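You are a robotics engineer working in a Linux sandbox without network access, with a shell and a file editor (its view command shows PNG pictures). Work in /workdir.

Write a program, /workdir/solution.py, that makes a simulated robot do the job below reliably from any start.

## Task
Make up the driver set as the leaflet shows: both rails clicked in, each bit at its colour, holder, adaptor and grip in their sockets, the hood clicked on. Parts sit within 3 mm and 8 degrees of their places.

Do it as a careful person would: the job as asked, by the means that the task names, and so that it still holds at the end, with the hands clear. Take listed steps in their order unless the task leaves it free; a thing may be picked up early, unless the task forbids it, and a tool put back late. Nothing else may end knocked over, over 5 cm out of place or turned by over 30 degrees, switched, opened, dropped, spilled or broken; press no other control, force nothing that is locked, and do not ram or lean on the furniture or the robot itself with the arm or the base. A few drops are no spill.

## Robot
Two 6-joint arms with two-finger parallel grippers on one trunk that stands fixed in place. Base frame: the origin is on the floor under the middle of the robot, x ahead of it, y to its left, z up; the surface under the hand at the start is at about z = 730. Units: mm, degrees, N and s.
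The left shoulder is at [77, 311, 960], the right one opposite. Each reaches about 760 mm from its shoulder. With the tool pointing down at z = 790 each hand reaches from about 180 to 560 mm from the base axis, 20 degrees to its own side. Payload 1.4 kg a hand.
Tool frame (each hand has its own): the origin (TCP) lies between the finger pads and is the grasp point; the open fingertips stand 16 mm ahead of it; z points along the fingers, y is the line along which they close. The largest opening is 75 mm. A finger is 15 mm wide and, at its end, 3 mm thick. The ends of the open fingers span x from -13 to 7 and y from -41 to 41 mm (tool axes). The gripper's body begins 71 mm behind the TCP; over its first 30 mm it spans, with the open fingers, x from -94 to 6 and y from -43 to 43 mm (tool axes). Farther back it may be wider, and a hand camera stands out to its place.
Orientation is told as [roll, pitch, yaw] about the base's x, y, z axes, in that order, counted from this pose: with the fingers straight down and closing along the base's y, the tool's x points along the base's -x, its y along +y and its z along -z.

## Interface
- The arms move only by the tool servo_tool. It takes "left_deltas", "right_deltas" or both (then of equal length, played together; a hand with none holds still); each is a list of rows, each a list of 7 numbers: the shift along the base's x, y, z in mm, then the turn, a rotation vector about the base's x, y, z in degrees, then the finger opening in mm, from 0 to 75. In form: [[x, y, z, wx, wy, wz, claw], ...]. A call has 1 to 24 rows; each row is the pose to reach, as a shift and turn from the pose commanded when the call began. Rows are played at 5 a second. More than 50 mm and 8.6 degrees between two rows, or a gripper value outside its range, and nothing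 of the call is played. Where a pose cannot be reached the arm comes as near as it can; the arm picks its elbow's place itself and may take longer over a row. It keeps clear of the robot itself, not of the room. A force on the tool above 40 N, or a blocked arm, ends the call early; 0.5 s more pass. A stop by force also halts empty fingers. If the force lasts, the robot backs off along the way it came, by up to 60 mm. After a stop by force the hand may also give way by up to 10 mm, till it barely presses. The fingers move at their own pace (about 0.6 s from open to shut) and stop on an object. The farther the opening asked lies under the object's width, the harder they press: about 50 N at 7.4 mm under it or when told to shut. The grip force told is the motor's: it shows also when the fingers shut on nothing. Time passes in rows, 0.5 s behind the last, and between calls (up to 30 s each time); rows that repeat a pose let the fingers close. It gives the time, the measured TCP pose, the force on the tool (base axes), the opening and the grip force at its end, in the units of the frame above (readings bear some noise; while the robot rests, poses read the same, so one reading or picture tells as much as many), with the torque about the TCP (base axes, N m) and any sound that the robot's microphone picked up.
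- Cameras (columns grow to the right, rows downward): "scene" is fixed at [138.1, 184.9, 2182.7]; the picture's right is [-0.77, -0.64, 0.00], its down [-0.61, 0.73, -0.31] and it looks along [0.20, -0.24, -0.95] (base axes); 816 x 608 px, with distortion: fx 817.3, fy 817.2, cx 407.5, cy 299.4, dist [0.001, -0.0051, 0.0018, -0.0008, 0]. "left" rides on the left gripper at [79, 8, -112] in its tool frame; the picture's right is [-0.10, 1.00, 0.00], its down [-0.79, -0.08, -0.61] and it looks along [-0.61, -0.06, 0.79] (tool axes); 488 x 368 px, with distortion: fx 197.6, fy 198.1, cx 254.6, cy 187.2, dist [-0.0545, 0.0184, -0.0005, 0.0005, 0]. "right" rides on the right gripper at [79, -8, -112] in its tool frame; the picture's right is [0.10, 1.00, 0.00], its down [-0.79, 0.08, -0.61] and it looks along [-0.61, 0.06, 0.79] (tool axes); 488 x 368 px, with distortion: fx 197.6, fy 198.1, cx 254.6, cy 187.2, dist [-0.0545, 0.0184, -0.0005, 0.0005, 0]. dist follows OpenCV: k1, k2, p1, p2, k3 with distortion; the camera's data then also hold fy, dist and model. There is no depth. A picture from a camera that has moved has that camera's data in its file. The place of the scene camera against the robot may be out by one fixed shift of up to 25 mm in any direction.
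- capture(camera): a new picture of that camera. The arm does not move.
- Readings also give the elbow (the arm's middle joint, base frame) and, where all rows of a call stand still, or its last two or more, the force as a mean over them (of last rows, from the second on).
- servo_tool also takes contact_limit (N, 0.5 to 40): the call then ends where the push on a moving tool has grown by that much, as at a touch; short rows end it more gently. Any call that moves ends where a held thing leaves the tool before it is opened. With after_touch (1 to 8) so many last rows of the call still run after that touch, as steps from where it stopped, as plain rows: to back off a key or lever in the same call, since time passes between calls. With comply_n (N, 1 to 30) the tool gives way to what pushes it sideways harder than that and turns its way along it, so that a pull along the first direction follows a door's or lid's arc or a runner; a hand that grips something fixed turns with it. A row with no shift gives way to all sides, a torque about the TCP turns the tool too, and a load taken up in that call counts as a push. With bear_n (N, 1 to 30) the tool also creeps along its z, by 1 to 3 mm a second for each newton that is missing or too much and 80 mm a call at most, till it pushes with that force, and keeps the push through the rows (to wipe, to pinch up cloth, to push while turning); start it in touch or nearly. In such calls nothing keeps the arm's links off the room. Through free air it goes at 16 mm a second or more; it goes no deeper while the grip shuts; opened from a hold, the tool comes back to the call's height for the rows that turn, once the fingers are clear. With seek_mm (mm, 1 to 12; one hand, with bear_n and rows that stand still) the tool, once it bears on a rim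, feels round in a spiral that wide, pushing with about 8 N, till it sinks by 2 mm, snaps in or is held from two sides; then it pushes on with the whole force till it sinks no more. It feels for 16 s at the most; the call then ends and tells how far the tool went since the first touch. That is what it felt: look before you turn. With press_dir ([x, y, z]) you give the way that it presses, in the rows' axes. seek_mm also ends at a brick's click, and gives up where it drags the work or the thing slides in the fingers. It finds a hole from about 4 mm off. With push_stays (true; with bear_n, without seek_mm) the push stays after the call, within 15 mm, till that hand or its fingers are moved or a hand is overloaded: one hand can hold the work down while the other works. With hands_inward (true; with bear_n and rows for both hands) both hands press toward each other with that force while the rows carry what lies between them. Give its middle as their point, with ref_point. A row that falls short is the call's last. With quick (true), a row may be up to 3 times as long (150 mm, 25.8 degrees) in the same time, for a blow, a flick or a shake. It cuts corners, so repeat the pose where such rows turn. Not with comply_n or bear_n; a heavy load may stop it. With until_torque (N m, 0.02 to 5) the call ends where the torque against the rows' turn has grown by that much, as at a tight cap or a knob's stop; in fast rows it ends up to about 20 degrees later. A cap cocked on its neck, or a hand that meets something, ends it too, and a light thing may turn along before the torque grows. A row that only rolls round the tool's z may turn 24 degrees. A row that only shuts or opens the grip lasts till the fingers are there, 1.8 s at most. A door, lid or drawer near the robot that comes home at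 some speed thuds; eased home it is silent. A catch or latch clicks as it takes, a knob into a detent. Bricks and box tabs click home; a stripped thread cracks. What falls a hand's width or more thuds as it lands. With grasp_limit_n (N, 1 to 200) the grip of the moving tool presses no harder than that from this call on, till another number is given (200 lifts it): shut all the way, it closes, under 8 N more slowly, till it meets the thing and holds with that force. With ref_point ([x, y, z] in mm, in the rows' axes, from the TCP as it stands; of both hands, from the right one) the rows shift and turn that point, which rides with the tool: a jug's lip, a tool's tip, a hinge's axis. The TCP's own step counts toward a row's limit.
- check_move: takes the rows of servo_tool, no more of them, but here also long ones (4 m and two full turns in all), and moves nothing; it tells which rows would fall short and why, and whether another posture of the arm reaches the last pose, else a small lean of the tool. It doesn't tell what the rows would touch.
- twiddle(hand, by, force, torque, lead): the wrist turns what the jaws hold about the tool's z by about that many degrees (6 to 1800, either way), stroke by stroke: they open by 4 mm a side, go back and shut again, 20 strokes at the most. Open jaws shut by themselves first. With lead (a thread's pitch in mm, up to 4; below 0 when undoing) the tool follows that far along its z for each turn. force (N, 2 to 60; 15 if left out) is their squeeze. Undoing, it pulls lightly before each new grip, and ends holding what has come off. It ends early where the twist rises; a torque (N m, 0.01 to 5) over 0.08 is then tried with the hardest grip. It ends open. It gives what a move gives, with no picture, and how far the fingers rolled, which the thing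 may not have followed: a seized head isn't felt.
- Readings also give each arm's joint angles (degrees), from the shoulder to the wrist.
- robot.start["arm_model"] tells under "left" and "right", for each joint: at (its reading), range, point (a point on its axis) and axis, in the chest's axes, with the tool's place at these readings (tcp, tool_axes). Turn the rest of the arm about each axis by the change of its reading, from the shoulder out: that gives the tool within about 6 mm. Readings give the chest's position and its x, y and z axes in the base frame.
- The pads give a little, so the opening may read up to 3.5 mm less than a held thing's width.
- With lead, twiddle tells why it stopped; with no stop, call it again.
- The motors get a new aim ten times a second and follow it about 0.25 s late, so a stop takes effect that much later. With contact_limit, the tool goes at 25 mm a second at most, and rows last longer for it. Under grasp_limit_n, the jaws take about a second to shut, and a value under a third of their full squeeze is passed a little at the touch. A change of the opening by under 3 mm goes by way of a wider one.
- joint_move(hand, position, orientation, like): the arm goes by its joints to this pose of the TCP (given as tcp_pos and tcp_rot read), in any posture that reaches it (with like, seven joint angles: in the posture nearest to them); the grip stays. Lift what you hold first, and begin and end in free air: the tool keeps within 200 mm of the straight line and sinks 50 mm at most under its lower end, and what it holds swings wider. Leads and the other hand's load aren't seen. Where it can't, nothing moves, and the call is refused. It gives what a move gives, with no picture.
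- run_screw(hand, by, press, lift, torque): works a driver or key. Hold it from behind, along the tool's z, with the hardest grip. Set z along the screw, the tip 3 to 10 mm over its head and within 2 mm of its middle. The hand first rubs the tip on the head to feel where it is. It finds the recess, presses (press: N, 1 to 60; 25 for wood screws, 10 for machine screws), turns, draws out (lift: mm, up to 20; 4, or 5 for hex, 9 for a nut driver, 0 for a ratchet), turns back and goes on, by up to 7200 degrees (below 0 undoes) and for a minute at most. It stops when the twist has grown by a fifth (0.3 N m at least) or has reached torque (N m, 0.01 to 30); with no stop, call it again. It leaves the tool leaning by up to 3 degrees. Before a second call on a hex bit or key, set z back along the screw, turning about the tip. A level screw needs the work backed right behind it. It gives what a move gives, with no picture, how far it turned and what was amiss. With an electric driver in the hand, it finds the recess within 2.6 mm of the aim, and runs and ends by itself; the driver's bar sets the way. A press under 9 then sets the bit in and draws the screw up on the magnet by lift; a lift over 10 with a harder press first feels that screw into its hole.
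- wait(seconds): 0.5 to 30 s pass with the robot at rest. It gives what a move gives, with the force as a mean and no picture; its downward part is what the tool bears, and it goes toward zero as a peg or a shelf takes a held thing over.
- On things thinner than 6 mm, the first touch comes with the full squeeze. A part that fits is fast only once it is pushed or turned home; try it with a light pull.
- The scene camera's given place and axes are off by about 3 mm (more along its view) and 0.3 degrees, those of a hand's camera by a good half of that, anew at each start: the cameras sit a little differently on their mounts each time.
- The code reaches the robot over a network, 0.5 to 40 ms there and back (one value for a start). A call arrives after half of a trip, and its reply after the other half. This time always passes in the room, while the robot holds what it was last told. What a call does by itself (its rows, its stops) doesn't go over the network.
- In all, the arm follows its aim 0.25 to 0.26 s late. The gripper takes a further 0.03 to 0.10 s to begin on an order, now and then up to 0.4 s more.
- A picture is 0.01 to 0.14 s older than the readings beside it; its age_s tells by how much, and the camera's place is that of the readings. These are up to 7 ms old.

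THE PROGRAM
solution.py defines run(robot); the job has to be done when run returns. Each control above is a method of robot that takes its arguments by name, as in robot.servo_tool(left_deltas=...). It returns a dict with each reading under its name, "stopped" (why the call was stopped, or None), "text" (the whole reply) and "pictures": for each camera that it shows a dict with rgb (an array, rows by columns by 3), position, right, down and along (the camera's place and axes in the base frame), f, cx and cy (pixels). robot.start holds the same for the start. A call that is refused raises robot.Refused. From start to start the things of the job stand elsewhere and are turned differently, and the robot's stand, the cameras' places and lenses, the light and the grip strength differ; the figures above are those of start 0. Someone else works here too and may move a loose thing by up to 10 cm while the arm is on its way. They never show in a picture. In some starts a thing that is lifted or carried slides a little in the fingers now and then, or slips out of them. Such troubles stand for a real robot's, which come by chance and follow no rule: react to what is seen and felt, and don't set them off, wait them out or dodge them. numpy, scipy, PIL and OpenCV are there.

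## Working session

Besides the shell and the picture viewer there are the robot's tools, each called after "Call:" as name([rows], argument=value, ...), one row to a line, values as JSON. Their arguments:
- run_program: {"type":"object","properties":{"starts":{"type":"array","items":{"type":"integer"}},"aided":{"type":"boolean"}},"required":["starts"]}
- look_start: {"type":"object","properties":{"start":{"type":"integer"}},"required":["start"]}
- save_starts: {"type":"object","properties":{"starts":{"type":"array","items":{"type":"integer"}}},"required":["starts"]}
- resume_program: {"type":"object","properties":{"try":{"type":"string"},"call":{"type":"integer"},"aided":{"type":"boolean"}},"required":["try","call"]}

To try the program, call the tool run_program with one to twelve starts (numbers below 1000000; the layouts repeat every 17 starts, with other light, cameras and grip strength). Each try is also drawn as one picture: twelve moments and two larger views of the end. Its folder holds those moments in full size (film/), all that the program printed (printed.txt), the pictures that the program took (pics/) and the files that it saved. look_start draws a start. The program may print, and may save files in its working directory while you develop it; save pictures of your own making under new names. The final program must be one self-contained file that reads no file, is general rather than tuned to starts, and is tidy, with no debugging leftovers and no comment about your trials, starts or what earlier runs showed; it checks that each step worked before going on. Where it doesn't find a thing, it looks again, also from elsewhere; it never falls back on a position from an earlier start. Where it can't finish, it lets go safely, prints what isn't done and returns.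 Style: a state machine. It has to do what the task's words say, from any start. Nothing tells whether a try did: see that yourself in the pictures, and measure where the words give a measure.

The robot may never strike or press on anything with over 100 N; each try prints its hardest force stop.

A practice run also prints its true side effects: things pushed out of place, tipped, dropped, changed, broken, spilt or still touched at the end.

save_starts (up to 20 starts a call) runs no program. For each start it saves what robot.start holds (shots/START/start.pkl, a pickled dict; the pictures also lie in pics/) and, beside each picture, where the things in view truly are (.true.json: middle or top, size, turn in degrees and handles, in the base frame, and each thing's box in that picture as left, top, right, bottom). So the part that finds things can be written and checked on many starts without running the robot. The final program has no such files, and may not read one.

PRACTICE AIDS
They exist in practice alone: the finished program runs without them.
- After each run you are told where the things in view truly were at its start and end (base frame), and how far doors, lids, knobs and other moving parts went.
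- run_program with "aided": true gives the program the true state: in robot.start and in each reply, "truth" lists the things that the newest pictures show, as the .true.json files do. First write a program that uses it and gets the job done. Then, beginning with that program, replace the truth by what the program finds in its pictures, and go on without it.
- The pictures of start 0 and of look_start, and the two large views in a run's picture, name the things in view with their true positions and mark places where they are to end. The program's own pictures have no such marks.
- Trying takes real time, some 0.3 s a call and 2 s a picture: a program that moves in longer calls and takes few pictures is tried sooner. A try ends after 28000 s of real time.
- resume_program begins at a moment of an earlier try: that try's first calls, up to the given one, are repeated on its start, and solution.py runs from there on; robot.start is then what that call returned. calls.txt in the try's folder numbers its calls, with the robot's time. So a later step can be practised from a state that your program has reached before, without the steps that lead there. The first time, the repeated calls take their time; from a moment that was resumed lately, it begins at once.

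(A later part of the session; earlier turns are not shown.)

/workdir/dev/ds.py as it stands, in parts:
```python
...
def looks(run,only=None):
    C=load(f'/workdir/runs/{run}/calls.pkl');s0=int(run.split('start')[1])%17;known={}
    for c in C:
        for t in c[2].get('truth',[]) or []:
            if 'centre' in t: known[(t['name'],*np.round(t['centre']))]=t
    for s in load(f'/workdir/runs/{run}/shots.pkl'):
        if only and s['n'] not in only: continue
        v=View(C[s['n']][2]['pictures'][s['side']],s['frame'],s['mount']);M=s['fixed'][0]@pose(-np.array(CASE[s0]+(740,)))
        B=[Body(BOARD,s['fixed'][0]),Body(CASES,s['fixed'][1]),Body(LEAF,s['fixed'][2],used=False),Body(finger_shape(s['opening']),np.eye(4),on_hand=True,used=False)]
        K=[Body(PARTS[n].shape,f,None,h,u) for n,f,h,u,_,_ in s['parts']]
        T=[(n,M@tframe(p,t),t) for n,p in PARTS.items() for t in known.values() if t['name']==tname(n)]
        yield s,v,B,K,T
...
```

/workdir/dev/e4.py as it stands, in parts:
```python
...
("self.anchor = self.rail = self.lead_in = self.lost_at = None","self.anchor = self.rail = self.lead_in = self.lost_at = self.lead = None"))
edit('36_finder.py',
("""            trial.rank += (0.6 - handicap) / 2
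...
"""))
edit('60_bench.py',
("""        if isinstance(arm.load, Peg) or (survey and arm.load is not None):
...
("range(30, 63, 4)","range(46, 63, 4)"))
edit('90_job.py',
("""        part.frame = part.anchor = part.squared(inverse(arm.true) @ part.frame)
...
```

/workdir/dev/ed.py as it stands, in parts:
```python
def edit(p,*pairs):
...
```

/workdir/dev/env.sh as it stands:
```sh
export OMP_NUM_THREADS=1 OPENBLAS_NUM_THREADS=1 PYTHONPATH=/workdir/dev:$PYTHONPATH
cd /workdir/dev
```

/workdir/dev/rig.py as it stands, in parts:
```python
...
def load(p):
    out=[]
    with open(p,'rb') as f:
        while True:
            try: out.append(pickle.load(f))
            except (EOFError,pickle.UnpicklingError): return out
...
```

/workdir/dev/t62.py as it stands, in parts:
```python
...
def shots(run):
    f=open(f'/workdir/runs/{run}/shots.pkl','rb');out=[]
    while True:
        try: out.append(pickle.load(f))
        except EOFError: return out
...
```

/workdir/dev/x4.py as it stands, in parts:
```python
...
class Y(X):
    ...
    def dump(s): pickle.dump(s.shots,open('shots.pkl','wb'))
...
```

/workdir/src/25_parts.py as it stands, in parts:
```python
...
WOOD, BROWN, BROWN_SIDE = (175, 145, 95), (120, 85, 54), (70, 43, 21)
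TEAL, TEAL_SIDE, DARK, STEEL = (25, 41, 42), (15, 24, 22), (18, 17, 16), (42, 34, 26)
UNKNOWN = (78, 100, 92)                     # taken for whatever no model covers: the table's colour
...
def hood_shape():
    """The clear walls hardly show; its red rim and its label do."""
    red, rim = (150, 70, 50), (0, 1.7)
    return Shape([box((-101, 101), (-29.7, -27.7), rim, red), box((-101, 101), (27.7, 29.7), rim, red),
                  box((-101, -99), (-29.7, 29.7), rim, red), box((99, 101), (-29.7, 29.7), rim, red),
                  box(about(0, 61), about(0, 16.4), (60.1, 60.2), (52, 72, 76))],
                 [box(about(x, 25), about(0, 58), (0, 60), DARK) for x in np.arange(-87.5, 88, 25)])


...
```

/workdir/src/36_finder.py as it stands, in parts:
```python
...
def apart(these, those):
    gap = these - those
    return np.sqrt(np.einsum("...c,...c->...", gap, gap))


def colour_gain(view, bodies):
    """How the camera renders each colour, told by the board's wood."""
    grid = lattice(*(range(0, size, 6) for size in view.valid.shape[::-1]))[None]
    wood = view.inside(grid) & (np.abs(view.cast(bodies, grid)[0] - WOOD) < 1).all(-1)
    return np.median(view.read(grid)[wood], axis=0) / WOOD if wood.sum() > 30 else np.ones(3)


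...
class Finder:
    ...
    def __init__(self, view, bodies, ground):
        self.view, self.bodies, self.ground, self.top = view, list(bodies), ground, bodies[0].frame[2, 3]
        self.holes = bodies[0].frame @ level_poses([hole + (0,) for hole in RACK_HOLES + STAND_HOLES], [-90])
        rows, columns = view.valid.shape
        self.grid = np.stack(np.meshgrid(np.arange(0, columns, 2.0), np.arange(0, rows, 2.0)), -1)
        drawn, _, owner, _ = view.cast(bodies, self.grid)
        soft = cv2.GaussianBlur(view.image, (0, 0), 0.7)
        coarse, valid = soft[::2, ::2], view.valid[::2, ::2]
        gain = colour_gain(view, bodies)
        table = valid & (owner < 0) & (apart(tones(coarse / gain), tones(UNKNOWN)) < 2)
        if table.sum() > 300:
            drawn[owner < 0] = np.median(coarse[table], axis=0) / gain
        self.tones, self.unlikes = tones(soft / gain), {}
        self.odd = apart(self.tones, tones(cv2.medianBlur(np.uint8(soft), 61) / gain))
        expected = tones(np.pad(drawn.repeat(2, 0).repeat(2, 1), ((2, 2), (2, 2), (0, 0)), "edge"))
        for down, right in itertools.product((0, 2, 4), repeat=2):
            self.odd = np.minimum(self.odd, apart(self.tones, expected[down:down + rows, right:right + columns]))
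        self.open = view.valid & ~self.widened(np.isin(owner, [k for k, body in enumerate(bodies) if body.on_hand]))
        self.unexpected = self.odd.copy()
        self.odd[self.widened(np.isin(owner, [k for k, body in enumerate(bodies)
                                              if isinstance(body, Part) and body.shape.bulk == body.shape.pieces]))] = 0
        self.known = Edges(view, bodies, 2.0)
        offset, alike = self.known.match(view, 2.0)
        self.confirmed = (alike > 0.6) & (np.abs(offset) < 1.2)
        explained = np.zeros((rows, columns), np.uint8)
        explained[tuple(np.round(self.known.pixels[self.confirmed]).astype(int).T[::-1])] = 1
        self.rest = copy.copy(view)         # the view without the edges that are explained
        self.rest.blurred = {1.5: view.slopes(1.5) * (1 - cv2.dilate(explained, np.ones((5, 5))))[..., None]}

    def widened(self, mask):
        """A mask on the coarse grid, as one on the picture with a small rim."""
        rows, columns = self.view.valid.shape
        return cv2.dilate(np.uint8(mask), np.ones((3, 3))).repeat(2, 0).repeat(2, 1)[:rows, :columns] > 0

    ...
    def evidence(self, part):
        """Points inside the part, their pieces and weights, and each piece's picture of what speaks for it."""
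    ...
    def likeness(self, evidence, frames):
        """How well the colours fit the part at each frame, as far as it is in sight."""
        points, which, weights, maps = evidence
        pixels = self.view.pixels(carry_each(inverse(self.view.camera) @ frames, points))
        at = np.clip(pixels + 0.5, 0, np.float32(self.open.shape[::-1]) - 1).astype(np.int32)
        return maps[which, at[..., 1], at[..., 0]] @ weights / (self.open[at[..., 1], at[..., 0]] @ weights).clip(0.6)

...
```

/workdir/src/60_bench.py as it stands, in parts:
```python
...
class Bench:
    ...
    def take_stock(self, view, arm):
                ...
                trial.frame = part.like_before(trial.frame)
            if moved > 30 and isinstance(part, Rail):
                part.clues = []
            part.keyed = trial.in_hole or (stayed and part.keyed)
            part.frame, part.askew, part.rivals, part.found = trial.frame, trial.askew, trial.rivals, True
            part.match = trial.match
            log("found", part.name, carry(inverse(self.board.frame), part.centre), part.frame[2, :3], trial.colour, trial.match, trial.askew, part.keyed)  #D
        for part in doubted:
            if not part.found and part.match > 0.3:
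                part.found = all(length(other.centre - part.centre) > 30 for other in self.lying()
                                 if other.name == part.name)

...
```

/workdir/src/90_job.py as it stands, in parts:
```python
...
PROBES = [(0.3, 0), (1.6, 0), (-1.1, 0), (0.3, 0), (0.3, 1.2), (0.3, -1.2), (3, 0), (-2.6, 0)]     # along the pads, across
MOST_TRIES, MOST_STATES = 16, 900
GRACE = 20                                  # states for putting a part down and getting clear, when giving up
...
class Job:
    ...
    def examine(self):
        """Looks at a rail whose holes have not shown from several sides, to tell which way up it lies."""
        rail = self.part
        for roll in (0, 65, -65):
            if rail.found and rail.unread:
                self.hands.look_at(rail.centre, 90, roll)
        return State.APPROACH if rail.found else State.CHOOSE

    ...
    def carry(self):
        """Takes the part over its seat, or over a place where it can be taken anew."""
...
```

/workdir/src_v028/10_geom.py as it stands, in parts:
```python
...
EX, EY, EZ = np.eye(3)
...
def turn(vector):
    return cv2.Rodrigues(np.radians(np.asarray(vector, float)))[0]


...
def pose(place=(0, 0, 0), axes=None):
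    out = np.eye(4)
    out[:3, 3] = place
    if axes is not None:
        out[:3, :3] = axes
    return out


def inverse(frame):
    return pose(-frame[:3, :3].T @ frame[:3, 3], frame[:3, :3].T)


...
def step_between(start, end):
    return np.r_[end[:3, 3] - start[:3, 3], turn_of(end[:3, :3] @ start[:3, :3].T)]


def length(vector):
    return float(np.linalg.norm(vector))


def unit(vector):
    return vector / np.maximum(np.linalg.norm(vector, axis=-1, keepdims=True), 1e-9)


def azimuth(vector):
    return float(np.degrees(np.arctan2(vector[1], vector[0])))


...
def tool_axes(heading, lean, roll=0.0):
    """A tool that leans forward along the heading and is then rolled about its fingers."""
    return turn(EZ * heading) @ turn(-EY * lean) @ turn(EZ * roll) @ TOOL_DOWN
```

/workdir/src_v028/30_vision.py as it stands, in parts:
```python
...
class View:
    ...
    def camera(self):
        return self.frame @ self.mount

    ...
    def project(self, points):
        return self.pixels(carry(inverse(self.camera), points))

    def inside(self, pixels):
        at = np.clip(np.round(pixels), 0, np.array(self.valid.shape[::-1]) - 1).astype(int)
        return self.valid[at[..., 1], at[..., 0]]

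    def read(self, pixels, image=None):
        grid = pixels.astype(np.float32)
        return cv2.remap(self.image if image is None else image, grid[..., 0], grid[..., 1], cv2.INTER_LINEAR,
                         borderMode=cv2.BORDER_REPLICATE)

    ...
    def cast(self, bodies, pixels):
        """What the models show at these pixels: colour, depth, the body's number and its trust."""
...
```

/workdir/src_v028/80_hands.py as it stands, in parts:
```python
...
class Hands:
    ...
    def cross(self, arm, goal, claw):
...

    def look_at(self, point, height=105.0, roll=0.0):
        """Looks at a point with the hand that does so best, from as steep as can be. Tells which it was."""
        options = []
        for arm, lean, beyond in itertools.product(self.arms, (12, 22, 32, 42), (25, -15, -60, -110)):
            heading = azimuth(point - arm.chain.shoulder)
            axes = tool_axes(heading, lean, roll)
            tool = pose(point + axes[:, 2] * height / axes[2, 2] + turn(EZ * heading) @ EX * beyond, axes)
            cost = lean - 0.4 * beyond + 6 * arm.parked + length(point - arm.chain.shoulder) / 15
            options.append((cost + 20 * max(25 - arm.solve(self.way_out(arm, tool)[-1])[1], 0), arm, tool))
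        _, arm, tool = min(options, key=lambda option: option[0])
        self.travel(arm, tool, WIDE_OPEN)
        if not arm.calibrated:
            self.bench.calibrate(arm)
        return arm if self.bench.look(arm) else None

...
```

View /workdir/v/a.png

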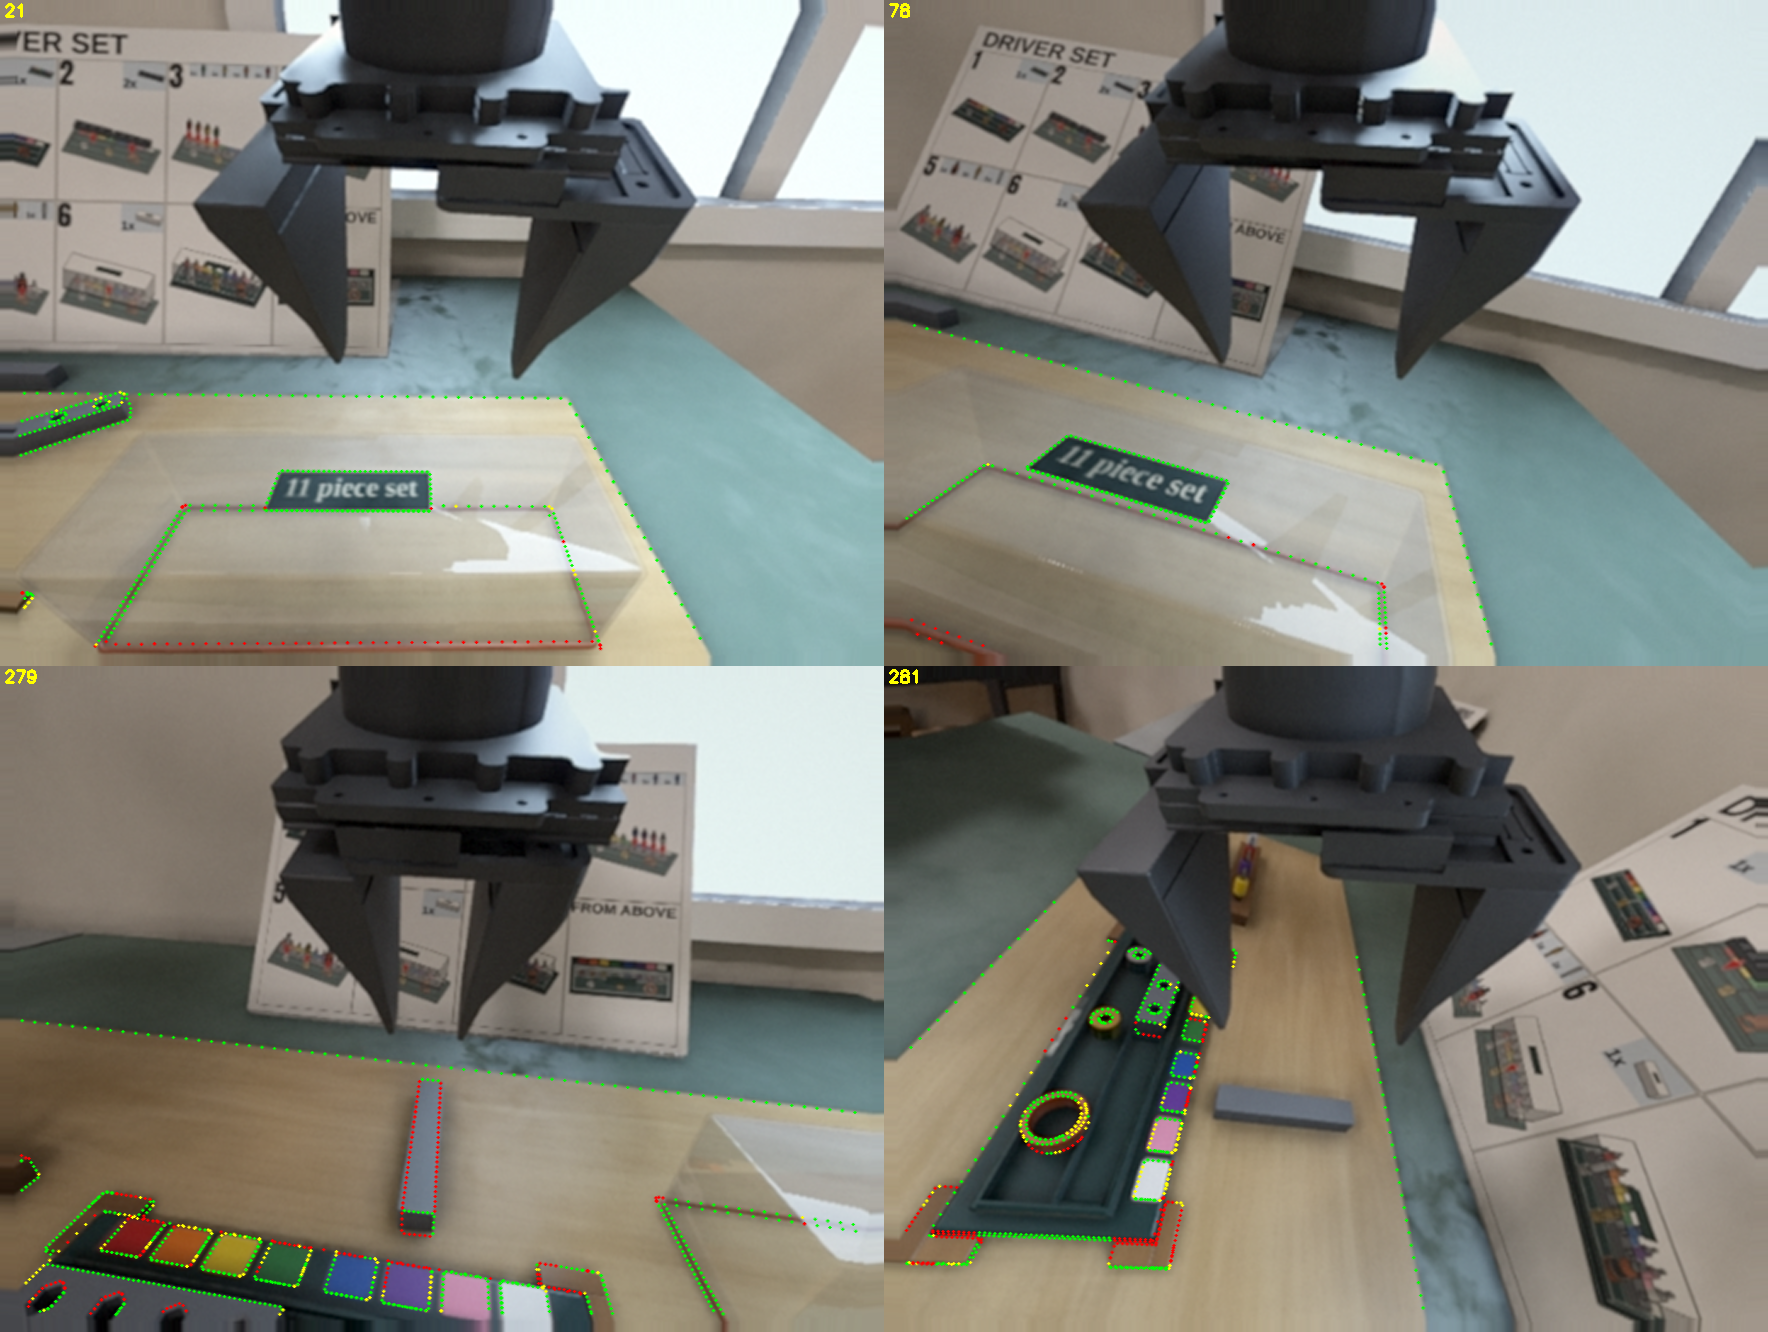

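```bash
cd /workdir; cat src/30_vision.py
```

```text
# ---------------------------------------------------------------------------------------------
# Vision: the edges of the models are matched to the edges in a picture.
# ---------------------------------------------------------------------------------------------

TAP = 0.5                                   # spacing of the readings across an edge, px
TAPS = (np.arange(16) - 7.5) * TAP
NEAR = 15.0                                 # nothing closer to a camera is looked at
GAMMA = 2.2                                 # of the cameras


def slope_filter(count, blur):
    """Takes readings across an edge to their blurred slope."""
    gaps = (np.arange(count - 1)[:, None] - np.arange(count - 1)[None, :]) * TAP
    smooth = np.exp(-0.5 * (gaps / blur) ** 2) * TAP / (blur * np.sqrt(2 * np.pi))
    return (smooth @ np.diff(np.eye(count), axis=0) / TAP).astype(np.float32)


def as_light(colours):
    """Runs of colours as amounts of light, in which a lens blurs evenly, on about their own scale."""
    level = colours.mean(axis=(-2, -1), keepdims=True) + 8
    return level / GAMMA * ((colours + 8) / level) ** GAMMA


class View:
    """An undistorted picture. Its camera sits at mount on a carrier (a tool) whose pose is frame."""

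    def __init__(self, picture, frame=None, mount=None):
        lens = np.array([[picture["f"], 0, picture["cx"]], [0, picture.get("fy", picture["f"]), picture["cy"]],
                         [0, 0, 1]])
        rows, columns = picture["rgb"].shape[:2]
        self.f, self.centre = float(picture["f"]), np.array([picture["cx"] + 16.0, picture["cy"] + 12.0])
        plain = np.array([[self.f, 0, self.centre[0]], [0, self.f, self.centre[1]], [0, 0, 1]])
        mx, my = cv2.initUndistortRectifyMap(lens, np.asarray(picture.get("dist", np.zeros(5)), float), None,
                                             plain, (columns + 32, rows + 24), cv2.CV_32FC1)
        self.image = cv2.remap(picture["rgb"].astype(np.float32), mx, my, cv2.INTER_CUBIC,
                               borderMode=cv2.BORDER_REPLICATE).clip(0, 255)
        self.valid = (mx > 4) & (my > 4) & (mx < columns - 5) & (my < rows - 5)
        self.frame = camera_pose(picture) if frame is None else frame
        self.mount = np.eye(4) if mount is None else mount
        self.play, self.blurred = None, {}

    @property
    def camera(self):
        return self.frame @ self.mount

    def fixed(self):
        view = copy.copy(self)
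        view.play = None
        return view

    def placing(self, body):
        """The pose of a body in the camera's frame."""
        return inverse(self.mount if body.on_hand else self.camera) @ body.frame

    def pixels(self, points):
        return points[..., :2] / np.maximum(points[..., 2:], NEAR) * self.f + self.centre

    def project(self, points):
        return self.pixels(carry(inverse(self.camera), points))

    def inside(self, pixels):
        at = np.clip(np.round(pixels), 0, np.array(self.valid.shape[::-1]) - 1).astype(int)
        return self.valid[at[..., 1], at[..., 0]]

    def read(self, pixels, image=None):
        grid = pixels.astype(np.float32)
        return cv2.remap(self.image if image is None else image, grid[..., 0], grid[..., 1], cv2.INTER_LINEAR,
                         borderMode=cv2.BORDER_REPLICATE)

    def slopes(self, blur):
        """The picture's slopes to the right and downward, scaled so that a clear edge has length 1."""
        if blur not in self.blurred:
            soft = cv2.GaussianBlur(self.image, (0, 0), blur)
            both = np.dstack([cv2.Sobel(soft, cv2.CV_32F, 1, 0), cv2.Sobel(soft, cv2.CV_32F, 0, 1)]) / 8
            size = np.sqrt(np.sum(both ** 2, axis=2, keepdims=True))
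            self.blurred[blur] = both / (size + 7.0 / blur) * self.valid[..., None]
        return self.blurred[blur]

    def ground(self, pixels, height):
        """Where the rays of these pixels meet a level plane."""
        flat = (np.asarray(pixels, float) - self.centre) / self.f
        rays = np.concatenate([flat, np.ones(flat.shape[:-1] + (1,))], -1) @ self.camera[:3, :3].T
        return self.camera[:3, 3] + rays * (height - self.camera[2, 3]) / rays[..., 2:]

    def cast(self, bodies, pixels):
        """What the models show at these pixels: colour, depth, the body's number and its trust."""
        u, v = pixels.reshape(-1, 2).T.astype(np.float32)
        rays = np.c_[(u - self.centre[0]) / self.f, (v - self.centre[1]) / self.f, np.ones(len(u))]
        colour = np.tile(np.float32(UNKNOWN), (len(u), 1))
        depth, owner, trust = np.full(len(u), 1e5), np.full(len(u), -1), np.ones(len(u))
        for number, body in enumerate(bodies):
            placing = self.placing(body)
            eye, up = inverse(placing)[:3, 3], self.camera[2, :3] @ placing[:3, :3]
            corners = carry(placing, body.shape.corners)
            drawn, first = self.pixels(corners), body.shape.first_corner
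            low, high = np.minimum.reduceat(drawn, first), np.maximum.reduceat(drawn, first)
            cut = np.minimum.reduceat(corners[:, 2], first) < NEAR
            low[cut], high[cut] = -1e5, 1e5
            wanted = ((np.maximum.reduceat(corners[:, 2], first) > NEAR) & (low[:, 0] < u.max())
                      & (high[:, 0] > u.min()) & (low[:, 1] < v.max()) & (high[:, 1] > v.min()))
            for k in np.flatnonzero(wanted):
                piece = body.shape.pieces[k]
                near = np.flatnonzero((u > low[k, 0]) & (u < high[k, 0]) & (v > low[k, 1]) & (v < high[k, 1]))
                if not len(near):
                    continue
                rate = (piece.normals @ placing[:3, :3].T) @ rays[near].T + 1e-12
                reach = (piece.offsets - piece.normals @ eye)[:, None] / rate
                entries = np.where(rate < 0, reach, -1e9)
                entry = entries.max(0)
                hit = (entry < np.where(rate > 0, reach, 1e9).min(0)) & (entry > 0) & (entry < depth[near])
                near = near[hit]
                lit = (piece.normals @ up).clip(0)[entries[:, hit].argmax(0)]
                colour[near] = np.c_[1 - lit, lit] @ piece.colours
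                depth[near], owner[near], trust[near] = entry[hit], number, piece.trust
        size = pixels.shape[:-1]
        return colour.reshape(size + (3,)), depth.reshape(size), owner.reshape(size), trust.reshape(size)


def camera_pose(picture):
    axes = np.column_stack([picture["right"], picture["down"], picture["along"]])
    return pose(picture["position"], Rotation.from_matrix(axes).as_matrix())


class Edges:
    """Points on the model edges that a view should show, with the change of colour across each."""

    def __init__(self, view, bodies, spacing=3.0):
        found = [self.along_edges(view, body, spacing) + (number,) for number, body in enumerate(bodies)
                 if body.used]
        local, seen, across, weight = (np.concatenate([f[k] for f in found]) for k in range(4))
        owner = np.concatenate([np.full(len(f[0]), f[4]) for f in found])
        keep = np.zeros(len(local), bool)
        slope = np.zeros((len(local), len(TAPS) - 1, 3), np.float32)
        pixels = view.pixels(seen)
        if len(local):
            colour, depth, shown, trust = view.cast(bodies, pixels[:, None] + TAPS[:, None] * across[:, None])
            gap = np.abs(depth[:, 7:9] - seen[:, 2:]) < 1.0 + 2.0 * seen[:, 2:] / view.f
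            keep = (gap & (shown[:, 7:9] == owner[:, None])).any(1) & (trust[:, 3:-3].min(1) > 0)
            keep &= np.linalg.norm(colour[:, 7] - colour[:, 8], axis=1) > 12
            slope = slope_filter(len(TAPS), 0.9) @ as_light(colour)
            slope *= np.exp(-0.5 * ((TAPS[1:] - TAP / 2) / 1.6) ** 2).astype(np.float32)[:, None]
        self.local, self.pixels, self.across = local[keep], pixels[keep], across[keep]
        self.weight, self.owner, self.slope = weight[keep], owner[keep], slope[keep]

    @staticmethod
    def along_edges(view, body, spacing):
        shape, placing = body.shape, view.placing(body)
        facing = (shape.normals @ inverse(placing)[:3, 3] > shape.offsets)[shape.faces]
        ends = carry(placing, shape.ends)
        drawn = (facing[:, 0] != facing[:, 1]) | (shape.sharp & facing[:, 0])
        drawn &= (shape.trust > 0) & (ends[:, :, 2].max(1) > NEAR)
        ends, trust = ends[drawn], shape.trust[drawn]
        run = ends[:, 1] - ends[:, 0]
        for k in (0, 1):
            behind = ends[:, k, 2] < NEAR
            ends[behind, k] += run[behind] * ((NEAR - ends[behind, k, 2]) / run[behind, 2])[:, None]
        flat = view.pixels(ends)
        span = np.linalg.norm(flat[:, 1] - flat[:, 0], axis=1)
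        gap = np.where(span > 150, 2.5 * spacing, spacing)
        counts = np.diff(np.floor(np.r_[0, np.cumsum(span / gap)] + 0.5)).astype(int)
        edge = np.repeat(np.arange(len(span)), counts)
        share = (np.arange(len(edge)) - np.repeat(np.cumsum(counts) - counts, counts) + 0.5) / counts[edge]
        near, far = (1 - share) / ends[edge, 0, 2], share / ends[edge, 1, 2]
        seen = (ends[edge, 0] * near[:, None] + ends[edge, 1] * far[:, None]) / (near + far)[:, None]
        across = unit(flat[:, 1] - flat[:, 0])[edge][:, ::-1] * [1, -1]
        keep = view.inside(view.pixels(seen))
        return carry(inverse(placing), seen[keep]), seen[keep], across[keep], trust[edge][keep]

    def match(self, view, reach):
        """For each point: how far across its edge the picture shows it, and how alike (0 to 1)."""
        steps = int(round(reach / TAP))
        line = (np.arange(len(TAPS) + 2 * steps) - 7.5 - steps) * TAP
        colour = view.read(self.pixels[:, None] + line[:, None] * self.across[:, None])
        slope = slope_filter(len(line), 0.5) @ as_light(colour)
        windows = np.lib.stride_tricks.sliding_window_view(slope, len(TAPS) - 1, axis=1)
        wanted = self.slope / np.linalg.norm(self.slope, axis=(1, 2), keepdims=True)
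        answer = np.einsum("nsct,ntc->ns", windows, wanted)
        taper = np.exp(-0.5 * ((TAPS[1:] - TAP / 2) / 2.2) ** 2)
        power = np.einsum("nsct,t->ns", windows ** 2, taper)
        floor = 4.0 + 0.12 * np.linalg.norm(self.slope, axis=(1, 2))[:, None]
        alike = answer / np.sqrt(power + floor ** 2)
        peaks = (answer[:, 1:-1] >= answer[:, :-2]) & (answer[:, 1:-1] >= answer[:, 2:])
        liking = np.where(peaks, alike[:, 1:-1] - 0.12 * (np.arange(1 - steps, steps) / steps) ** 2, -1)
        best, rows = liking.argmax(1) + 1, np.arange(len(liking))
        left, middle, right = (answer[rows, best + k] for k in (-1, 0, 1))
        fine = np.clip((right - left) / np.maximum(2 * (2 * middle - left - right), 1e-6), -0.5, 0.5)
        return (best - steps + fine) * TAP, np.where(liking.max(1) > -1, alike[rows, best], 0).clip(0, 1)

    def motion(self, view, bodies, free):
        """Where the points are drawn now, and how they move in the picture with each free pose."""
        seen = np.zeros((len(self.local), 3))
        moves = np.zeros((len(self.local), 3, 6 * len(free)))
        for number, body in enumerate(bodies):
            rows = np.flatnonzero(self.owner == number)
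            if not len(rows):
                continue
            seen[rows] = carry(view.placing(body), self.local[rows])
            placed = carry(body.frame, self.local[rows])
            back = (view.mount if body.on_hand else view.camera)[:3, :3].T
            for k, item in enumerate(free):
                if item is body or (item is view and not body.on_hand):
                    arm = np.radians(placed - item.frame[:3, 3])
                    spin = np.stack([np.cross(axis, arm) for axis in np.eye(3)], axis=2)
                    both = np.concatenate([np.broadcast_to(np.eye(3), spin.shape), spin], axis=2)
                    moves[rows, :, 6 * k:6 * k + 6] = back @ both * (1 if item is body else -1)
        depth = np.maximum(seen[:, 2], NEAR)[:, None, None]
        return view.pixels(seen), view.f * (moves[:, :2] - seen[:, :2, None] / depth * moves[:, 2:]) / depth


def stiffness(play):
    """Weights of a pose's prior, from six spreads or from a full matrix of weights."""
    play = np.asarray(play, float)
    return np.diag(1 / play ** 2) if play.ndim == 1 else play


def fit(views, bodies, reaches=(4.0, 2.0), priors=None):
    """Moves the free views and bodies till the models' edges lie on those of the pictures."""
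    free = [item for item in views + bodies if item.play is not None]
    priors = priors or {}
    priors = [priors.get(item, item.frame) for item in free]
    held = np.zeros((6 * len(free),) * 2)
    for k, item in enumerate(free):
        held[6 * k:6 * k + 6, 6 * k:6 * k + 6] = stiffness(item.play)
    normal = held
    for reach in reaches:
        found = []
        for view in views:
            edges = Edges(view, bodies)
            if len(edges.local):
                offset, alike = edges.match(view, reach)
                found.append((view, edges, np.sum(edges.pixels * edges.across, axis=1) + offset, alike))
        tally = np.zeros((len(bodies), 2))
        for width in np.linspace(reach + 0.5, max(0.4 * reach, 1.0), 4):
            normal = held.copy()
            pull = held @ np.concatenate([step_between(i.frame, p) for i, p in zip(free, priors)] or [[]])
            tally[:] = 0
            for view, edges, target, alike in found:
                pixels, moves = edges.motion(view, bodies, free)
                slope = np.einsum("nc,nck->nk", edges.across, moves)
                miss = target - np.sum(pixels * edges.across, axis=1)
                good = np.clip((alike - 0.35) / 0.4, 0, 1)
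                weight = edges.weight * good * np.clip(1 - (miss / width) ** 2, 0, 1) ** 2 / (0.5 * width) ** 2
                normal += slope.T @ (slope * weight[:, None])
                pull += slope.T @ (miss * weight)
                np.add.at(tally, edges.owner, edges.weight[:, None] * np.c_[np.ones(len(miss)),
                                                                            good * (np.abs(miss) < 1.0)])
            if free:
                for item, step in zip(free, np.linalg.solve(normal, pull).reshape(-1, 6)):
                    item.frame = nudged(item.frame, step)
    for body, (seen, matched) in zip(bodies, tally):
        body.seen, body.match = seen, matched / max(seen, 1e-6)
    if free:
        spread = np.linalg.inv(normal)
        for k, item in enumerate(free):
            item.spread = spread[6 * k:6 * k + 6, 6 * k:6 * k + 6]


def edge_score(slopes, edges, pixels):
    """For each guess of where the edge points are drawn: how well the picture agrees, up to 1."""
    wanted = unit(edges.slope.sum(1))
    wanted = np.c_[wanted * edges.across[:, :1], wanted * edges.across[:, 1:]] * edges.weight[:, None]
    at = np.clip(pixels + 0.5, 0, np.array(slopes.shape[1::-1]) - 1).astype(np.int32)
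    there = slopes.reshape(-1, 6)[at[..., 1] * slopes.shape[1] + at[..., 0]]
    return there.reshape(len(at), -1) @ wanted.ravel().astype(np.float32) / edges.weight.sum()


def search(view, bodies, item, rounds=(4.0, 2.5, 1.5), seed=0):
    """Tries many poses of one view or body within its play and keeps the one that fits best."""
    edges = Edges(view, bodies, spacing=6.0 if item is view else 2.5)
    if len(edges.local) < 8:
        return
    pixels, moves = edges.motion(view, bodies, [item])
    moves = moves.reshape(-1, 6).astype(np.float32)
    held = stiffness(item.play)
    chance = np.random.default_rng(seed)
    centre, scatter = np.zeros(6), np.linalg.inv(held) * 1.5
    for blur in rounds:
        slopes = view.slopes(blur)
        for _ in range(2):
            steps = np.vstack([centre, chance.multivariate_normal(centre, scatter, 500)])
            drawn = pixels.astype(np.float32) + (steps.astype(np.float32) @ moves.T).reshape(len(steps), -1, 2)
            score = edge_score(slopes, edges, drawn) - 0.002 * np.sum(steps @ held * steps, axis=1)
            best = steps[np.argsort(-score)[:20]]
            centre, scatter = best[0], np.cov(best.T) + 0.05 * scatter
    item.frame = nudged(item.frame, centre)


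def sweep(view, bodies, body, frames, blur):
    """Puts a body at that one of the frames at which its edges fit the picture best, and tells how well."""
    edges, slopes = Edges(view, bodies, spacing=6.0), view.slopes(blur)
    if not len(edges.local):
        return 0.0
    scores = np.concatenate([edge_score(slopes, edges, view.pixels(carry_each(inverse(view.camera) @ some, edges.local)))
                             for some in np.array_split(frames, len(frames) // 1000 + 1)])
    body.frame = frames[scores.argmax()]
    return scores.max()
```

```bash
cd /workdir; . dev/env.sh; cat > t78.py <<'EOF'
# rail top colour by view direction
from ds import *
import sys
rows=[]
for d in sorted(glob.glob('/workdir/runs/0[23][089]*')):
    run=d.split('/')[-1]
    if run<'028' or not os.path.exists(d+'/shots.pkl'): continue
    for s,v,B,K,T in looks(run):
        if s['n']>300: break
        for p,k in zip(s['parts'],K):
            if p[0]!='rail' or p[2]: continue
            c=carry(k.frame,(0,0,7));ray=c-v.camera[:3,3]
            if length(ray)>260 or length(carry(inverse(B[0].frame),c)[:1]-7)<4: continue
            g=colour_gain(v,B+K)
            R=k.frame[:3,:3];side=np.cross(EZ,R[:,0]);h=7 if abs(R[2,2])>.7 else 8
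            pts=np.array([c+EZ*h+R[:,0]*x for x in(-22,0,22)]);px=v.project(pts)
            if not v.inside(px).all(): continue
            own=v.cast(B+K,px[None])[2]
            if (own!=4+K.index(k)).any(): continue
            col=np.median(v.read(px[None])[0],0)/g
            wp=np.array([c-EZ*h+side*y for y in(-22,22,-30,30)]);wood=np.median(v.read(v.project(wp)[None])[0],0)/g
            rows.append((run,s['n'],azimuth(ray),np.degrees(np.arcsin(-unit(ray)[2])),*col,*wood,p[5],R[2,2],(azimuth(R[:,0])-azimuth(ray)+90)%180-90))
import pickle;pickle.dump(rows,open('railtop.pkl','wb'))
A=np.array([r[2:] for r in rows]);print(len(A))
for az in((-180,-60),(-60,-25),(-25,0),(0,25),(25,60),(60,180)):
    for el in((0,35),(35,45),(45,55),(55,90)):
        m=(A[:,0]>az[0])&(A[:,0]<=az[1])&(A[:,1]>el[0])&(A[:,1]<=el[1])
        if m.sum()>1: print(az,el,m.sum(),np.median(A[m,2:5],0).round(),np.percentile(A[m,3],(5,95)).round(),'match',np.percentile(A[m,8],(5,50)).round(2))
for r in rows:
    if r[10]<.45: print(r[0],r[1],np.round(r[2:10]),np.round(r[10:],2))
EOF
time python3 t78.py
```

```text
368
(-180, -60) (0, 35) 6 [111. 120. 130.] [ 80. 152.] match [0.79 0.9 ]
(-180, -60) (35, 45) 7 [89. 92. 89.] [ 86. 107.] match [0.53 0.62]
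(-180, -60) (45, 55) 3 [103. 108. 103.] [106. 109.] match [0.64 0.8 ]
(-180, -60) (55, 90) 7 [ 96. 103.  98.] [ 77. 109.] match [0.2 0.6]
(-60, -25) (0, 35) 24 [106. 122. 131.] [ 80. 163.] match [0.76 0.87]
(-60, -25) (35, 45) 5 [102. 109. 107.] [ 82. 117.] match [0.69 0.73]
(-60, -25) (45, 55) 4 [101. 106. 107.] [ 99. 128.] match [0.67 0.77]
(-60, -25) (55, 90) 4 [86. 91. 93.] [85. 97.] match [0.64 0.76]
(-25, 0) (0, 35) 33 [ 94. 101. 100.] [ 75. 133.] match [0.3  0.81]
(-25, 0) (35, 45) 17 [ 97. 102. 100.] [ 81. 136.] match [0.51 0.79]
(-25, 0) (45, 55) 3 [ 95. 101.  97.] [100. 101.] match [0.62 0.79]
(-25, 0) (55, 90) 3 [92. 97. 92.] [ 55. 117.] match [0.34 0.88]
(0, 25) (0, 35) 12 [78. 82. 76.] [ 43. 109.] match [0.67 0.77]
(0, 25) (35, 45) 12 [93. 99. 98.] [ 63. 112.] match [0.53 0.8 ]
(0, 25) (45, 55) 14 [103. 109. 111.] [ 98. 142.] match [0.19 0.69]
(0, 25) (55, 90) 5 [94. 97. 92.] [ 77. 108.] match [0.74 0.76]
(25, 60) (0, 35) 49 [95. 97. 92.] [ 61. 102.] match [0.64 0.9 ]
(25, 60) (35, 45) 17 [89. 91. 91.] [ 57. 111.] match [0.68 0.75]
(25, 60) (45, 55) 17 [ 98. 100. 103.] [ 47. 112.] match [0.29 0.72]
(25, 60) (55, 90) 4 [102. 105. 100.] [ 88. 116.] match [0.75 0.89]
(60, 180) (0, 35) 37 [71. 71. 68.] [53. 98.] match [0.58 0.75]
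(60, 180) (35, 45) 40 [77. 80. 82.] [ 62. 107.] match [0.63 0.73]
(60, 180) (45, 55) 23 [111. 116. 119.] [ 71. 138.] match [0.6  0.77]
(60, 180) (55, 90) 22 [111. 117. 118.] [ 88. 137.] match [0.55 0.66]
028_start22 58 [-15.  17.  94.  84.  66. 121. 109.  81.] [  0.03  -1.   -74.91]
028_start22 62 [-14.  16.  91.  85.  65. 127. 110.  84.] [  0.02  -1.   -75.29]
028_start24 49 [-75.  63.  79.  72.  57. 144. 132. 103.] [  0.18   1.   -39.65]
028_start25 136 [  5.  52. 114. 124. 123. 179. 152. 102.] [ 0.42 -0.   -4.85]
028_start31 27 [ 40.  45.  42.  48.  40. 124. 109.  81.] [ 0.15  0.87 19.77]
028_start32 68 [ -3.  41. 124. 134. 120. 148. 141. 115.] [ 0.09  1.   69.86]
028_start32 110 [ 94.  59. 111. 118. 119. 107.  92.  65.] [ 0.33 -0.   -3.87]
028_start46 55 [-71.  63. 110.  89.  58. 135. 121.  92.] [  0.22   1.   -42.74]
028_start65 41 [ 40.  45.  38.  42.  35. 132. 115.  86.] [ 0.33  0.84 48.33]
030_start59 279 [  5.  48. 131. 141. 132. 186. 159. 108.] [ 0.19 -0.   -1.56]
030_start59 283 [  3.  48. 132. 142. 133. 186. 161. 109.] [ 0.2   0.   -1.22]
030_start59 287 [  5.  47. 126. 134. 123. 182. 152. 102.] [ 0.2  -0.   -3.27]
030_start59 293 [  3.  47. 131. 140. 129. 185. 157. 105.] [ 0.2   0.   -1.48]
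030_start66 27 [ 15.  36.  74.  75.  71. 118. 105.  81.] [ 0.32  0.   78.93]
030_start67 56 [-13.  56.  54.  50.  40. 142. 118.  83.] [  0.28   1.   -47.57]
real	0m45.916s
user	0m44.148s
sys	0m5.691s
```

```bash
cd /workdir; . dev/env.sh; python3 - <<'EOF'
from ed import edit
edit('60_bench.py',
('''            if not part.found and part.match > 0.3:
''','''            if not part.found and (part.match > 0.3 or finder.likeness(finder.evidence(part), part.frame[None]) > 1.1):
'''))
edit('25_parts.py',
('''(60.1, 60.2), (52, 72, 76))''','''(60.1, 60.2), LABEL)'''),
('''TEAL, TEAL_SIDE, DARK, STEEL = (25, 41, 42), (15, 24, 22), (18, 17, 16), (42, 34, 26)''','''TEAL, TEAL_SIDE, DARK, STEEL, LABEL = (25, 41, 42), (15, 24, 22), (18, 17, 16), (42, 34, 26), (52, 72, 76)'''))
edit('36_finder.py',
('''        self.unexpected = self.odd.copy()
        self.odd[self.widened(np.isin(owner, [k for k, body in enumerate(bodies)
                                              if isinstance(body, Part) and body.shape.bulk == body.shape.pieces]))] = 0
''','''        solid = [k for k, body in enumerate(bodies) if isinstance(body, Part) and body.shape.bulk == body.shape.pieces]
        self.odd[self.widened(np.isin(owner, solid) | (apart(drawn, LABEL) < 1))] = 0
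'''))
EOF
python3 - <<'EOF'
from ds import *
for d in sorted(glob.glob('/workdir/runs/030*')):
    S=load(d+'/shots.pkl');E=np.array([step_between(s['fixed'][0],s['fixed'][1]) for s in S])
    print(d[-7:],np.abs(E).max(0).round(2),E[-1].round(2))
S=load('/workdir/runs/030_start59/shots.pkl')
print([(s['n'],np.round(step_between(s['fixed'][0],s['fixed'][1])[[0,1,5]],1).tolist()) for s in S[::6]])
EOF
grep -E '^(27[5-9]|28[0-9]) +look' /workdir/runs/030_start59/out.txt; grep calib /workdir/runs/030_start59/out.txt
```

```text
start51 [1.87 0.93 0.04 0.19 0.08 0.74] [-1.1   0.55 -0.04  0.18 -0.08  0.05]
start52 [2.6  1.11 0.04 0.08 0.1  0.34] [-1.26  0.97 -0.04  0.07 -0.1  -0.05]
start54 [2.14 0.77 0.04 0.18 0.08 0.81] [-1.18 -0.42  0.01  0.17 -0.08  0.05]
start55 [2.02 1.82 0.02 0.23 0.12 0.65] [-1.4   0.89 -0.01  0.21 -0.1   0.01]
start57 [1.97 0.8  0.03 0.17 0.05 0.54] [-0.89 -0.11  0.01  0.17 -0.05 -0.1 ]
start59 [1.53 0.53 0.02 0.04 0.01 0.34] [-0.5   0.01  0.02  0.04 -0.01 -0.07]
start61 [1.64 1.06 0.07 0.04 0.12 0.3 ] [-1.44  0.94 -0.07  0.04 -0.12 -0.15]
start62 [1.57 1.28 0.05 0.05 0.09 0.27] [-1.57  0.73 -0.05  0.   -0.09  0.04]
start66 [1.89 1.32 0.03 0.19 0.11 0.53] [-1.29 -0.14 -0.01  0.18 -0.11 -0.05]
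start67 [1.57 1.3  0.05 0.06 0.11 0.28] [-1.48  0.14 -0.01  0.02 -0.11  0.05]
[(8, [-0.2, -0.2, -0.1]), (25, [-0.6, -0.4, -0.1]), (47, [-0.5, -0.1, 0.0]), (68, [-0.7, 0.1, 0.2]), (80, [-0.8, 0.4, 0.2]), (92, [-0.8, 0.4, 0.2]), (104, [-0.5, 0.2, 0.0]), (123, [-1.5, 0.3, 0.2]), (142, [-0.7, 0.4, 0.1]), (161, [-0.7, -0.3, 0.2]), (180, [-0.2, 0.2, 0.1]), (200, [-0.0, 0.4, 0.1]), (223, [-0.3, 0.4, 0.0]), (248, [-0.1, 0.3, 0.0]), (267, [-0.8, -0.1, -0.0]), (287, [-0.9, 0.1, -0.1])]
275   look l  m 0.76 n 276 a 0  
279   look r  m 0.86 n 657 a 0  
281   look r  m 0.77 n 683 a 0  
283   look r  m 0.87 n 654 a 0  
285   look r  m 0.85 n 754 a 0  
287   look r  m 0.88 n 686 a 0  
289   look r  m 0.80 n 756 a 0  
7 calib left [-2.7 -1.02 1.8 0.17 -0.00 0.00] 0.98
16 calib right [-0.17 -0.89 0.19 0.02 -0.04 0.02] 0.87
```

```bash
cd /workdir; . dev/env.sh; cat ../src/10_geom.py | sed -n 1,94p | grep -n -A6 "def tool_axes"; cat t17.py | head -30; python3 - <<'EOF'
from ds import *
for roll in (65,-65):
    ax=tool_axes(0,12,roll);tool=pose(ax[:,2]*90/ax[2,2]+EX*25,ax);print(roll,carry(tool,(79,-8,-112)).round(),(ax@(-.61,0,.79)).round(2))
EOF
```

```text
92:def tool_axes(heading, lean, roll=0.0):
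93-    """A tool that leans forward along the heading and is then rolled about its fingers."""
94-    return turn(EZ * heading) @ turn(-EY * lean) @ turn(EZ * roll) @ TOOL_DOWN
# plans on the true layouts
from lib import *
from t7 import truth
import hooks;hooks.S['quiet']=True
TN={'rail':'bit rail','holder':'silver bit holder','adaptor':'gold socket adaptor','grip':'stubby grip','hood':'clear hood'}
def tname(p): return TN.get(p.name,p.name.replace(' bit',' collar bit'))
class R:
    def __init__(s,st): s.start=st
def setup(s,flip=1):
    st=pickle.load(open(f'/workdir/shots/{s}/start.pkl','rb'));B=Bench();c=CASE[s]+(740,);T=truth(s)
    B.board.frame=B.case.frame=pose(c);lf=[t for t in T if 'leaf' in t['name']];B.leaflet.frame=pose((c[0]+225,c[1],730));B.ground=Relief(B.board,[B.board,B.case,B.leaflet])
    for p in B.parts:
        t=[t for t in T if t['name']==tname(p)]
        if not t: print('no',p.name);continue
        t=t[0];T.remove(t);tilt=t.get('tilt',0)
        ax=turn(EZ*t['yaw'])@(turn(EX*tilt*(flip if tilt>45 else 1)) if isinstance(p,Block) else turn(EY*tilt))
        if 0<tilt<45 and ax[0,2]<0: ax=turn(EZ*t['yaw'])@turn(-EX*tilt)
        p.frame=pose(np.array(t['centre'])-ax@p.middle,ax);p.found=True;p.keyed=bool(p.lead_in) and p.name!='adaptor'
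        if p.keyed: p.frame=pose(p.frame[:3,3],turn(-90*EZ))
    return B,[Arm(R(st),k) for k in('left','right')]
def desc(T): return 'l%d t%d'%(np.degrees(np.arctan2(-T[2,0],-T[2,2])),np.degrees(np.arcsin(T[2,1])))
if __name__=='__main__':
  for s in eval(sys.argv[1]):
    B,arms=setup(s,int(sys.argv[2]) if len(sys.argv)>2 else 1);out=[];t0=time.time()
    for p in B.parts:
        if p.frame is None: continue
        o=p.name[:3]+':'
        for k in range(5):
            P=Planner(B,arms,p);r=P.pick()
            if not r: o+='NO PICK';break
65 [-43. -75. 194.] [ 0.42  0.55 -0.72]
-65 [-57.  68. 191.] [ 0.42 -0.55 -0.72]
```

```bash
cd /workdir; . dev/env.sh; python3 - <<'EOF'
from ed import edit
edit('80_hands.py',
('''    def look_at(self, point, height=105.0, roll=0.0):
        """Looks at a point with the hand that does so best, from as steep as can be. Tells which it was."""''',
'''    def look_at(self, point, height=105.0, roll=0.0, aside=0.0):
        """Looks at a point from as steep as can be, or that much aside, with the hand that does so best.
        Tells which it was."""'''),
('''            tool = pose(point + axes[:, 2] * height / axes[2, 2] + turn(EZ * heading) @ EX * beyond, axes)
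''','''            offset = turn(EZ * heading) @ EX * beyond + axes[:, 0] * (aside, aside, 0)
            tool = pose(point + axes[:, 2] * height / axes[2, 2] + offset, axes)
'''))
edit('90_job.py',
('''self.hands.look_at(rail.centre, 90, roll)''','''self.hands.look_at(rail.centre, 90, roll, 60)'''),
('''MOST_TRIES, MOST_STATES = 16, 900''','''MOST_TRIES, MOST_STATES = 24, 900'''))
EOF
cd /workdir; python3 build.py; cd dev; sed -n 1,25p t19.py | head -40; cat hooks.py | head -80
```

```text
2484 lines
from ds import *
rows=[];t0=time.time();N=0
for run in eval(sys.argv[1]):
    for s,v,B,K,T in looks(run):
        F=Finder(v,B,Relief(B[0],B[:3]));op=F.open.copy();P=set_of_parts();got=[];N+=1
        for p,t in F.assign(P):
            c=carry(t.frame,p.middle);E=[(length(c-carry(f,p.middle)),k) for k,(n,f,_) in enumerate(T) if n==p.name];e,k=min(E)
            up=T[k][2].get('tilt',0);ang=angle_between(t.frame[:3,2],EZ)
            if e<8: got.append(k)
            rows.append(dict(run=run,n=s['n'],name=p.name,e=e,ang=abs(ang-up),colour=t.colour,match=t.match,seen=t.seen,sight=t.sight,d=length(c-v.camera[:3,3]),askew=t.askew,frame=t.frame,through=t.through,hole=t.in_hole,px=v.project(c),up=t.frame[2,2]))
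        for k,(n,f,_) in enumerate(T):
            c=carry(f,PARTS[n].middle);px=v.project(carry(f,PARTS[n].shape.cloud))
            if k not in got and v.inside(px).all() and op[tuple(px.T[::-1].astype(int))].mean()>.85 and length(c-v.camera[:3,3])<295: rows.append(dict(run=run,n=s['n'],name=n,e=None,d=length(c-v.camera[:3,3])))
pickle.dump(rows,open(f'/workdir/v/det{sys.argv[2]}.pkl','wb'));print((time.time()-t0)/N)
import pickle,os,time,numpy as np
from rig import Rig,Replay,Resumed
VAR=eval(open('/workdir/dev/var.txt').read())
S=dict(out=None,rig=None,shots=None,t0=time.time(),quiet=False)
def fmt(a):
    if isinstance(a,np.ndarray): return '['+' '.join('%.1f'%x if abs(x)>=1.5 else '%.2f'%x for x in a.ravel())+']'
    if isinstance(a,(float,np.floating)): return '%.2f'%a
    return str(a)
LIMIT=eval(open('/workdir/dev/limit.txt').read())
def halt():
    if S['out'] is None: return False
    r=S['rig'];return S.get('setbacks',0)>=LIMIT['setbacks'] or r.n>LIMIT['calls'] or time.time()-S['t0']>LIMIT['real'] or os.path.exists('/workdir/STOP')
def log(*a):
    if a and a[0]=='SETBACK': S['setbacks']=S.get('setbacks',0)+1
    if a and a[0] in('GRASP','CARRY','LINE_UP','SET_DOWN','RECOVER','CHOOSE'): S['state'],S['part'],S['moves']=a[0],a[1],0
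    if a and a[0]=='  shut': S['state']='LIFT'
    if a and a[0]=='  way': S['state']='CROSS'
    if a and a[0]=='  look' and S.get('state')=='CROSS': S['state']='DOWN'
    if S['quiet']: return
    r=S['rig'];line=('%d '%r.n if r else '')+' '.join(fmt(x) for x in a)
    if S['out']: print(line,file=S['out'],flush=True)
    else: print(line)
def wrap(robot):
    if isinstance(robot,Replay): S['rig']=robot;return robot
    if robot.start.get('t',0)>1 or 'arm_model' not in robot.start: robot=Resumed(robot,*VAR['resume'])
    if VAR.get('drops'): robot=Dropper(robot)
    S['rig']=Rig(robot);S['out']=open('out.txt','w');S['shots']=open('shots.pkl','wb');return S['rig']
def shot(arm,view,bodies,placed):
    if S['out'] or S.get('verbose'): log('  look',arm.side[0],'LOST' if not placed else '','m',view.match,'n',int(view.seen),'a',view.attempt,('held %.2f'%arm.load.match) if arm.load is not None else '',truth(arm,view,bodies))
    if S['shots']:
        pickle.dump(dict(n=S['rig'].n,side=arm.side,frame=view.frame,mount=view.mount,opening=arm.opening,placed=placed,prior=arm.true,fixed=[b.frame for b in bodies[:3]],parts=[(b.name,b.frame,b.on_hand,b.used,b.seen,b.match) for b in bodies[4:]]),S['shots']);S['shots'].flush()
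def finish(): log('END cpu %.0f real %.0f'%(time.process_time(),time.time()-S['t0']))

TN={'rail':'bit rail','holder':'silver bit holder','adaptor':'gold socket adaptor','grip':'stubby grip','hood':'clear hood'}
def truth(arm,view,bodies):
    T=getattr(S['rig'],'last',{}).get('truth') or [];p=arm.load
    for t in T:
        if t['name']=='driver set board': S['board']=np.array(t['centre'])-(40,0,2)
    if p is None or 'board' not in S: return ''
    f=view.frame@p.frame;c=f[:3,:3]@p.middle+f[:3,3]-bodies[0].frame[:3,3];c=bodies[0].frame[:3,:3].T@c+S['board']
    E=[(np.array(t['centre'])-c,t) for t in T if t['name']==TN.get(p.name,p.name.replace(' bit',' collar bit'))]
    if not E: return ''
    e,t=min(E,key=lambda x:np.linalg.norm(x[0]));return 'TRUE-EST '+fmt(e)+' tilt %s/%.0f'%(t.get('tilt',0),np.degrees(np.arccos(min(f[2,2],1))))

class Dropper:
    "lets parts fall on purpose, to try the recovery"
    def __init__(s,robot):
        s.robot=robot;s.start=robot.start;s.Refused=robot.Refused
        r=np.random.default_rng(int(abs(robot.start['pictures']['scene']['rgb'].sum()))+VAR.get('seed',0));s.plan={}
        for n in ['rail']+[c+' bit' for c in 'red orange yellow green blue purple pink white'.split()]+['holder','adaptor','grip','hood']:
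            if r.random()<VAR['drops'].get(n,VAR['drops']['bit'] if 'bit' in n else 0): s.plan[n]=(r.choice(['LIFT','CROSS','DOWN'],p=[.25,.35,.4]),r.uniform(.55,1) if n else 0,r.random())
    def __getattr__(s,name):
        if name.startswith('__'): raise AttributeError(name)
        def call(**kw):
            p=s.plan.get(S.get('part'))
            if name=='servo_tool' and p and p[0]==S.get('state'):
                key=list(kw)[0];rows=kw[key];side=key[:-7]
                if len(rows)>=7:
                    del s.plan[S['part']];k=int((len(rows)-3)*(p[1] if p[0]=='LIFT' else p[2]*(.75 if p[0]=='DOWN' else 1)))
                    w=min(75,(58 if S['part']=='hood' else 20)+14)
                    o=dict(s.robot.servo_tool(**{key:rows[:k+1]+[r[:6]+[w] for r in rows[k+1:k+3]]+[rows[min(k+2,len(rows)-1)][:6]+[c] for c in(w,0,0)]}))
                    o['stopped']='dropped on purpose';log('DROP',S['part'],p[0],np.array(o[side+'_tcp_pos']));return o
            return getattr(s.robot,name)(**kw)
        return call
```

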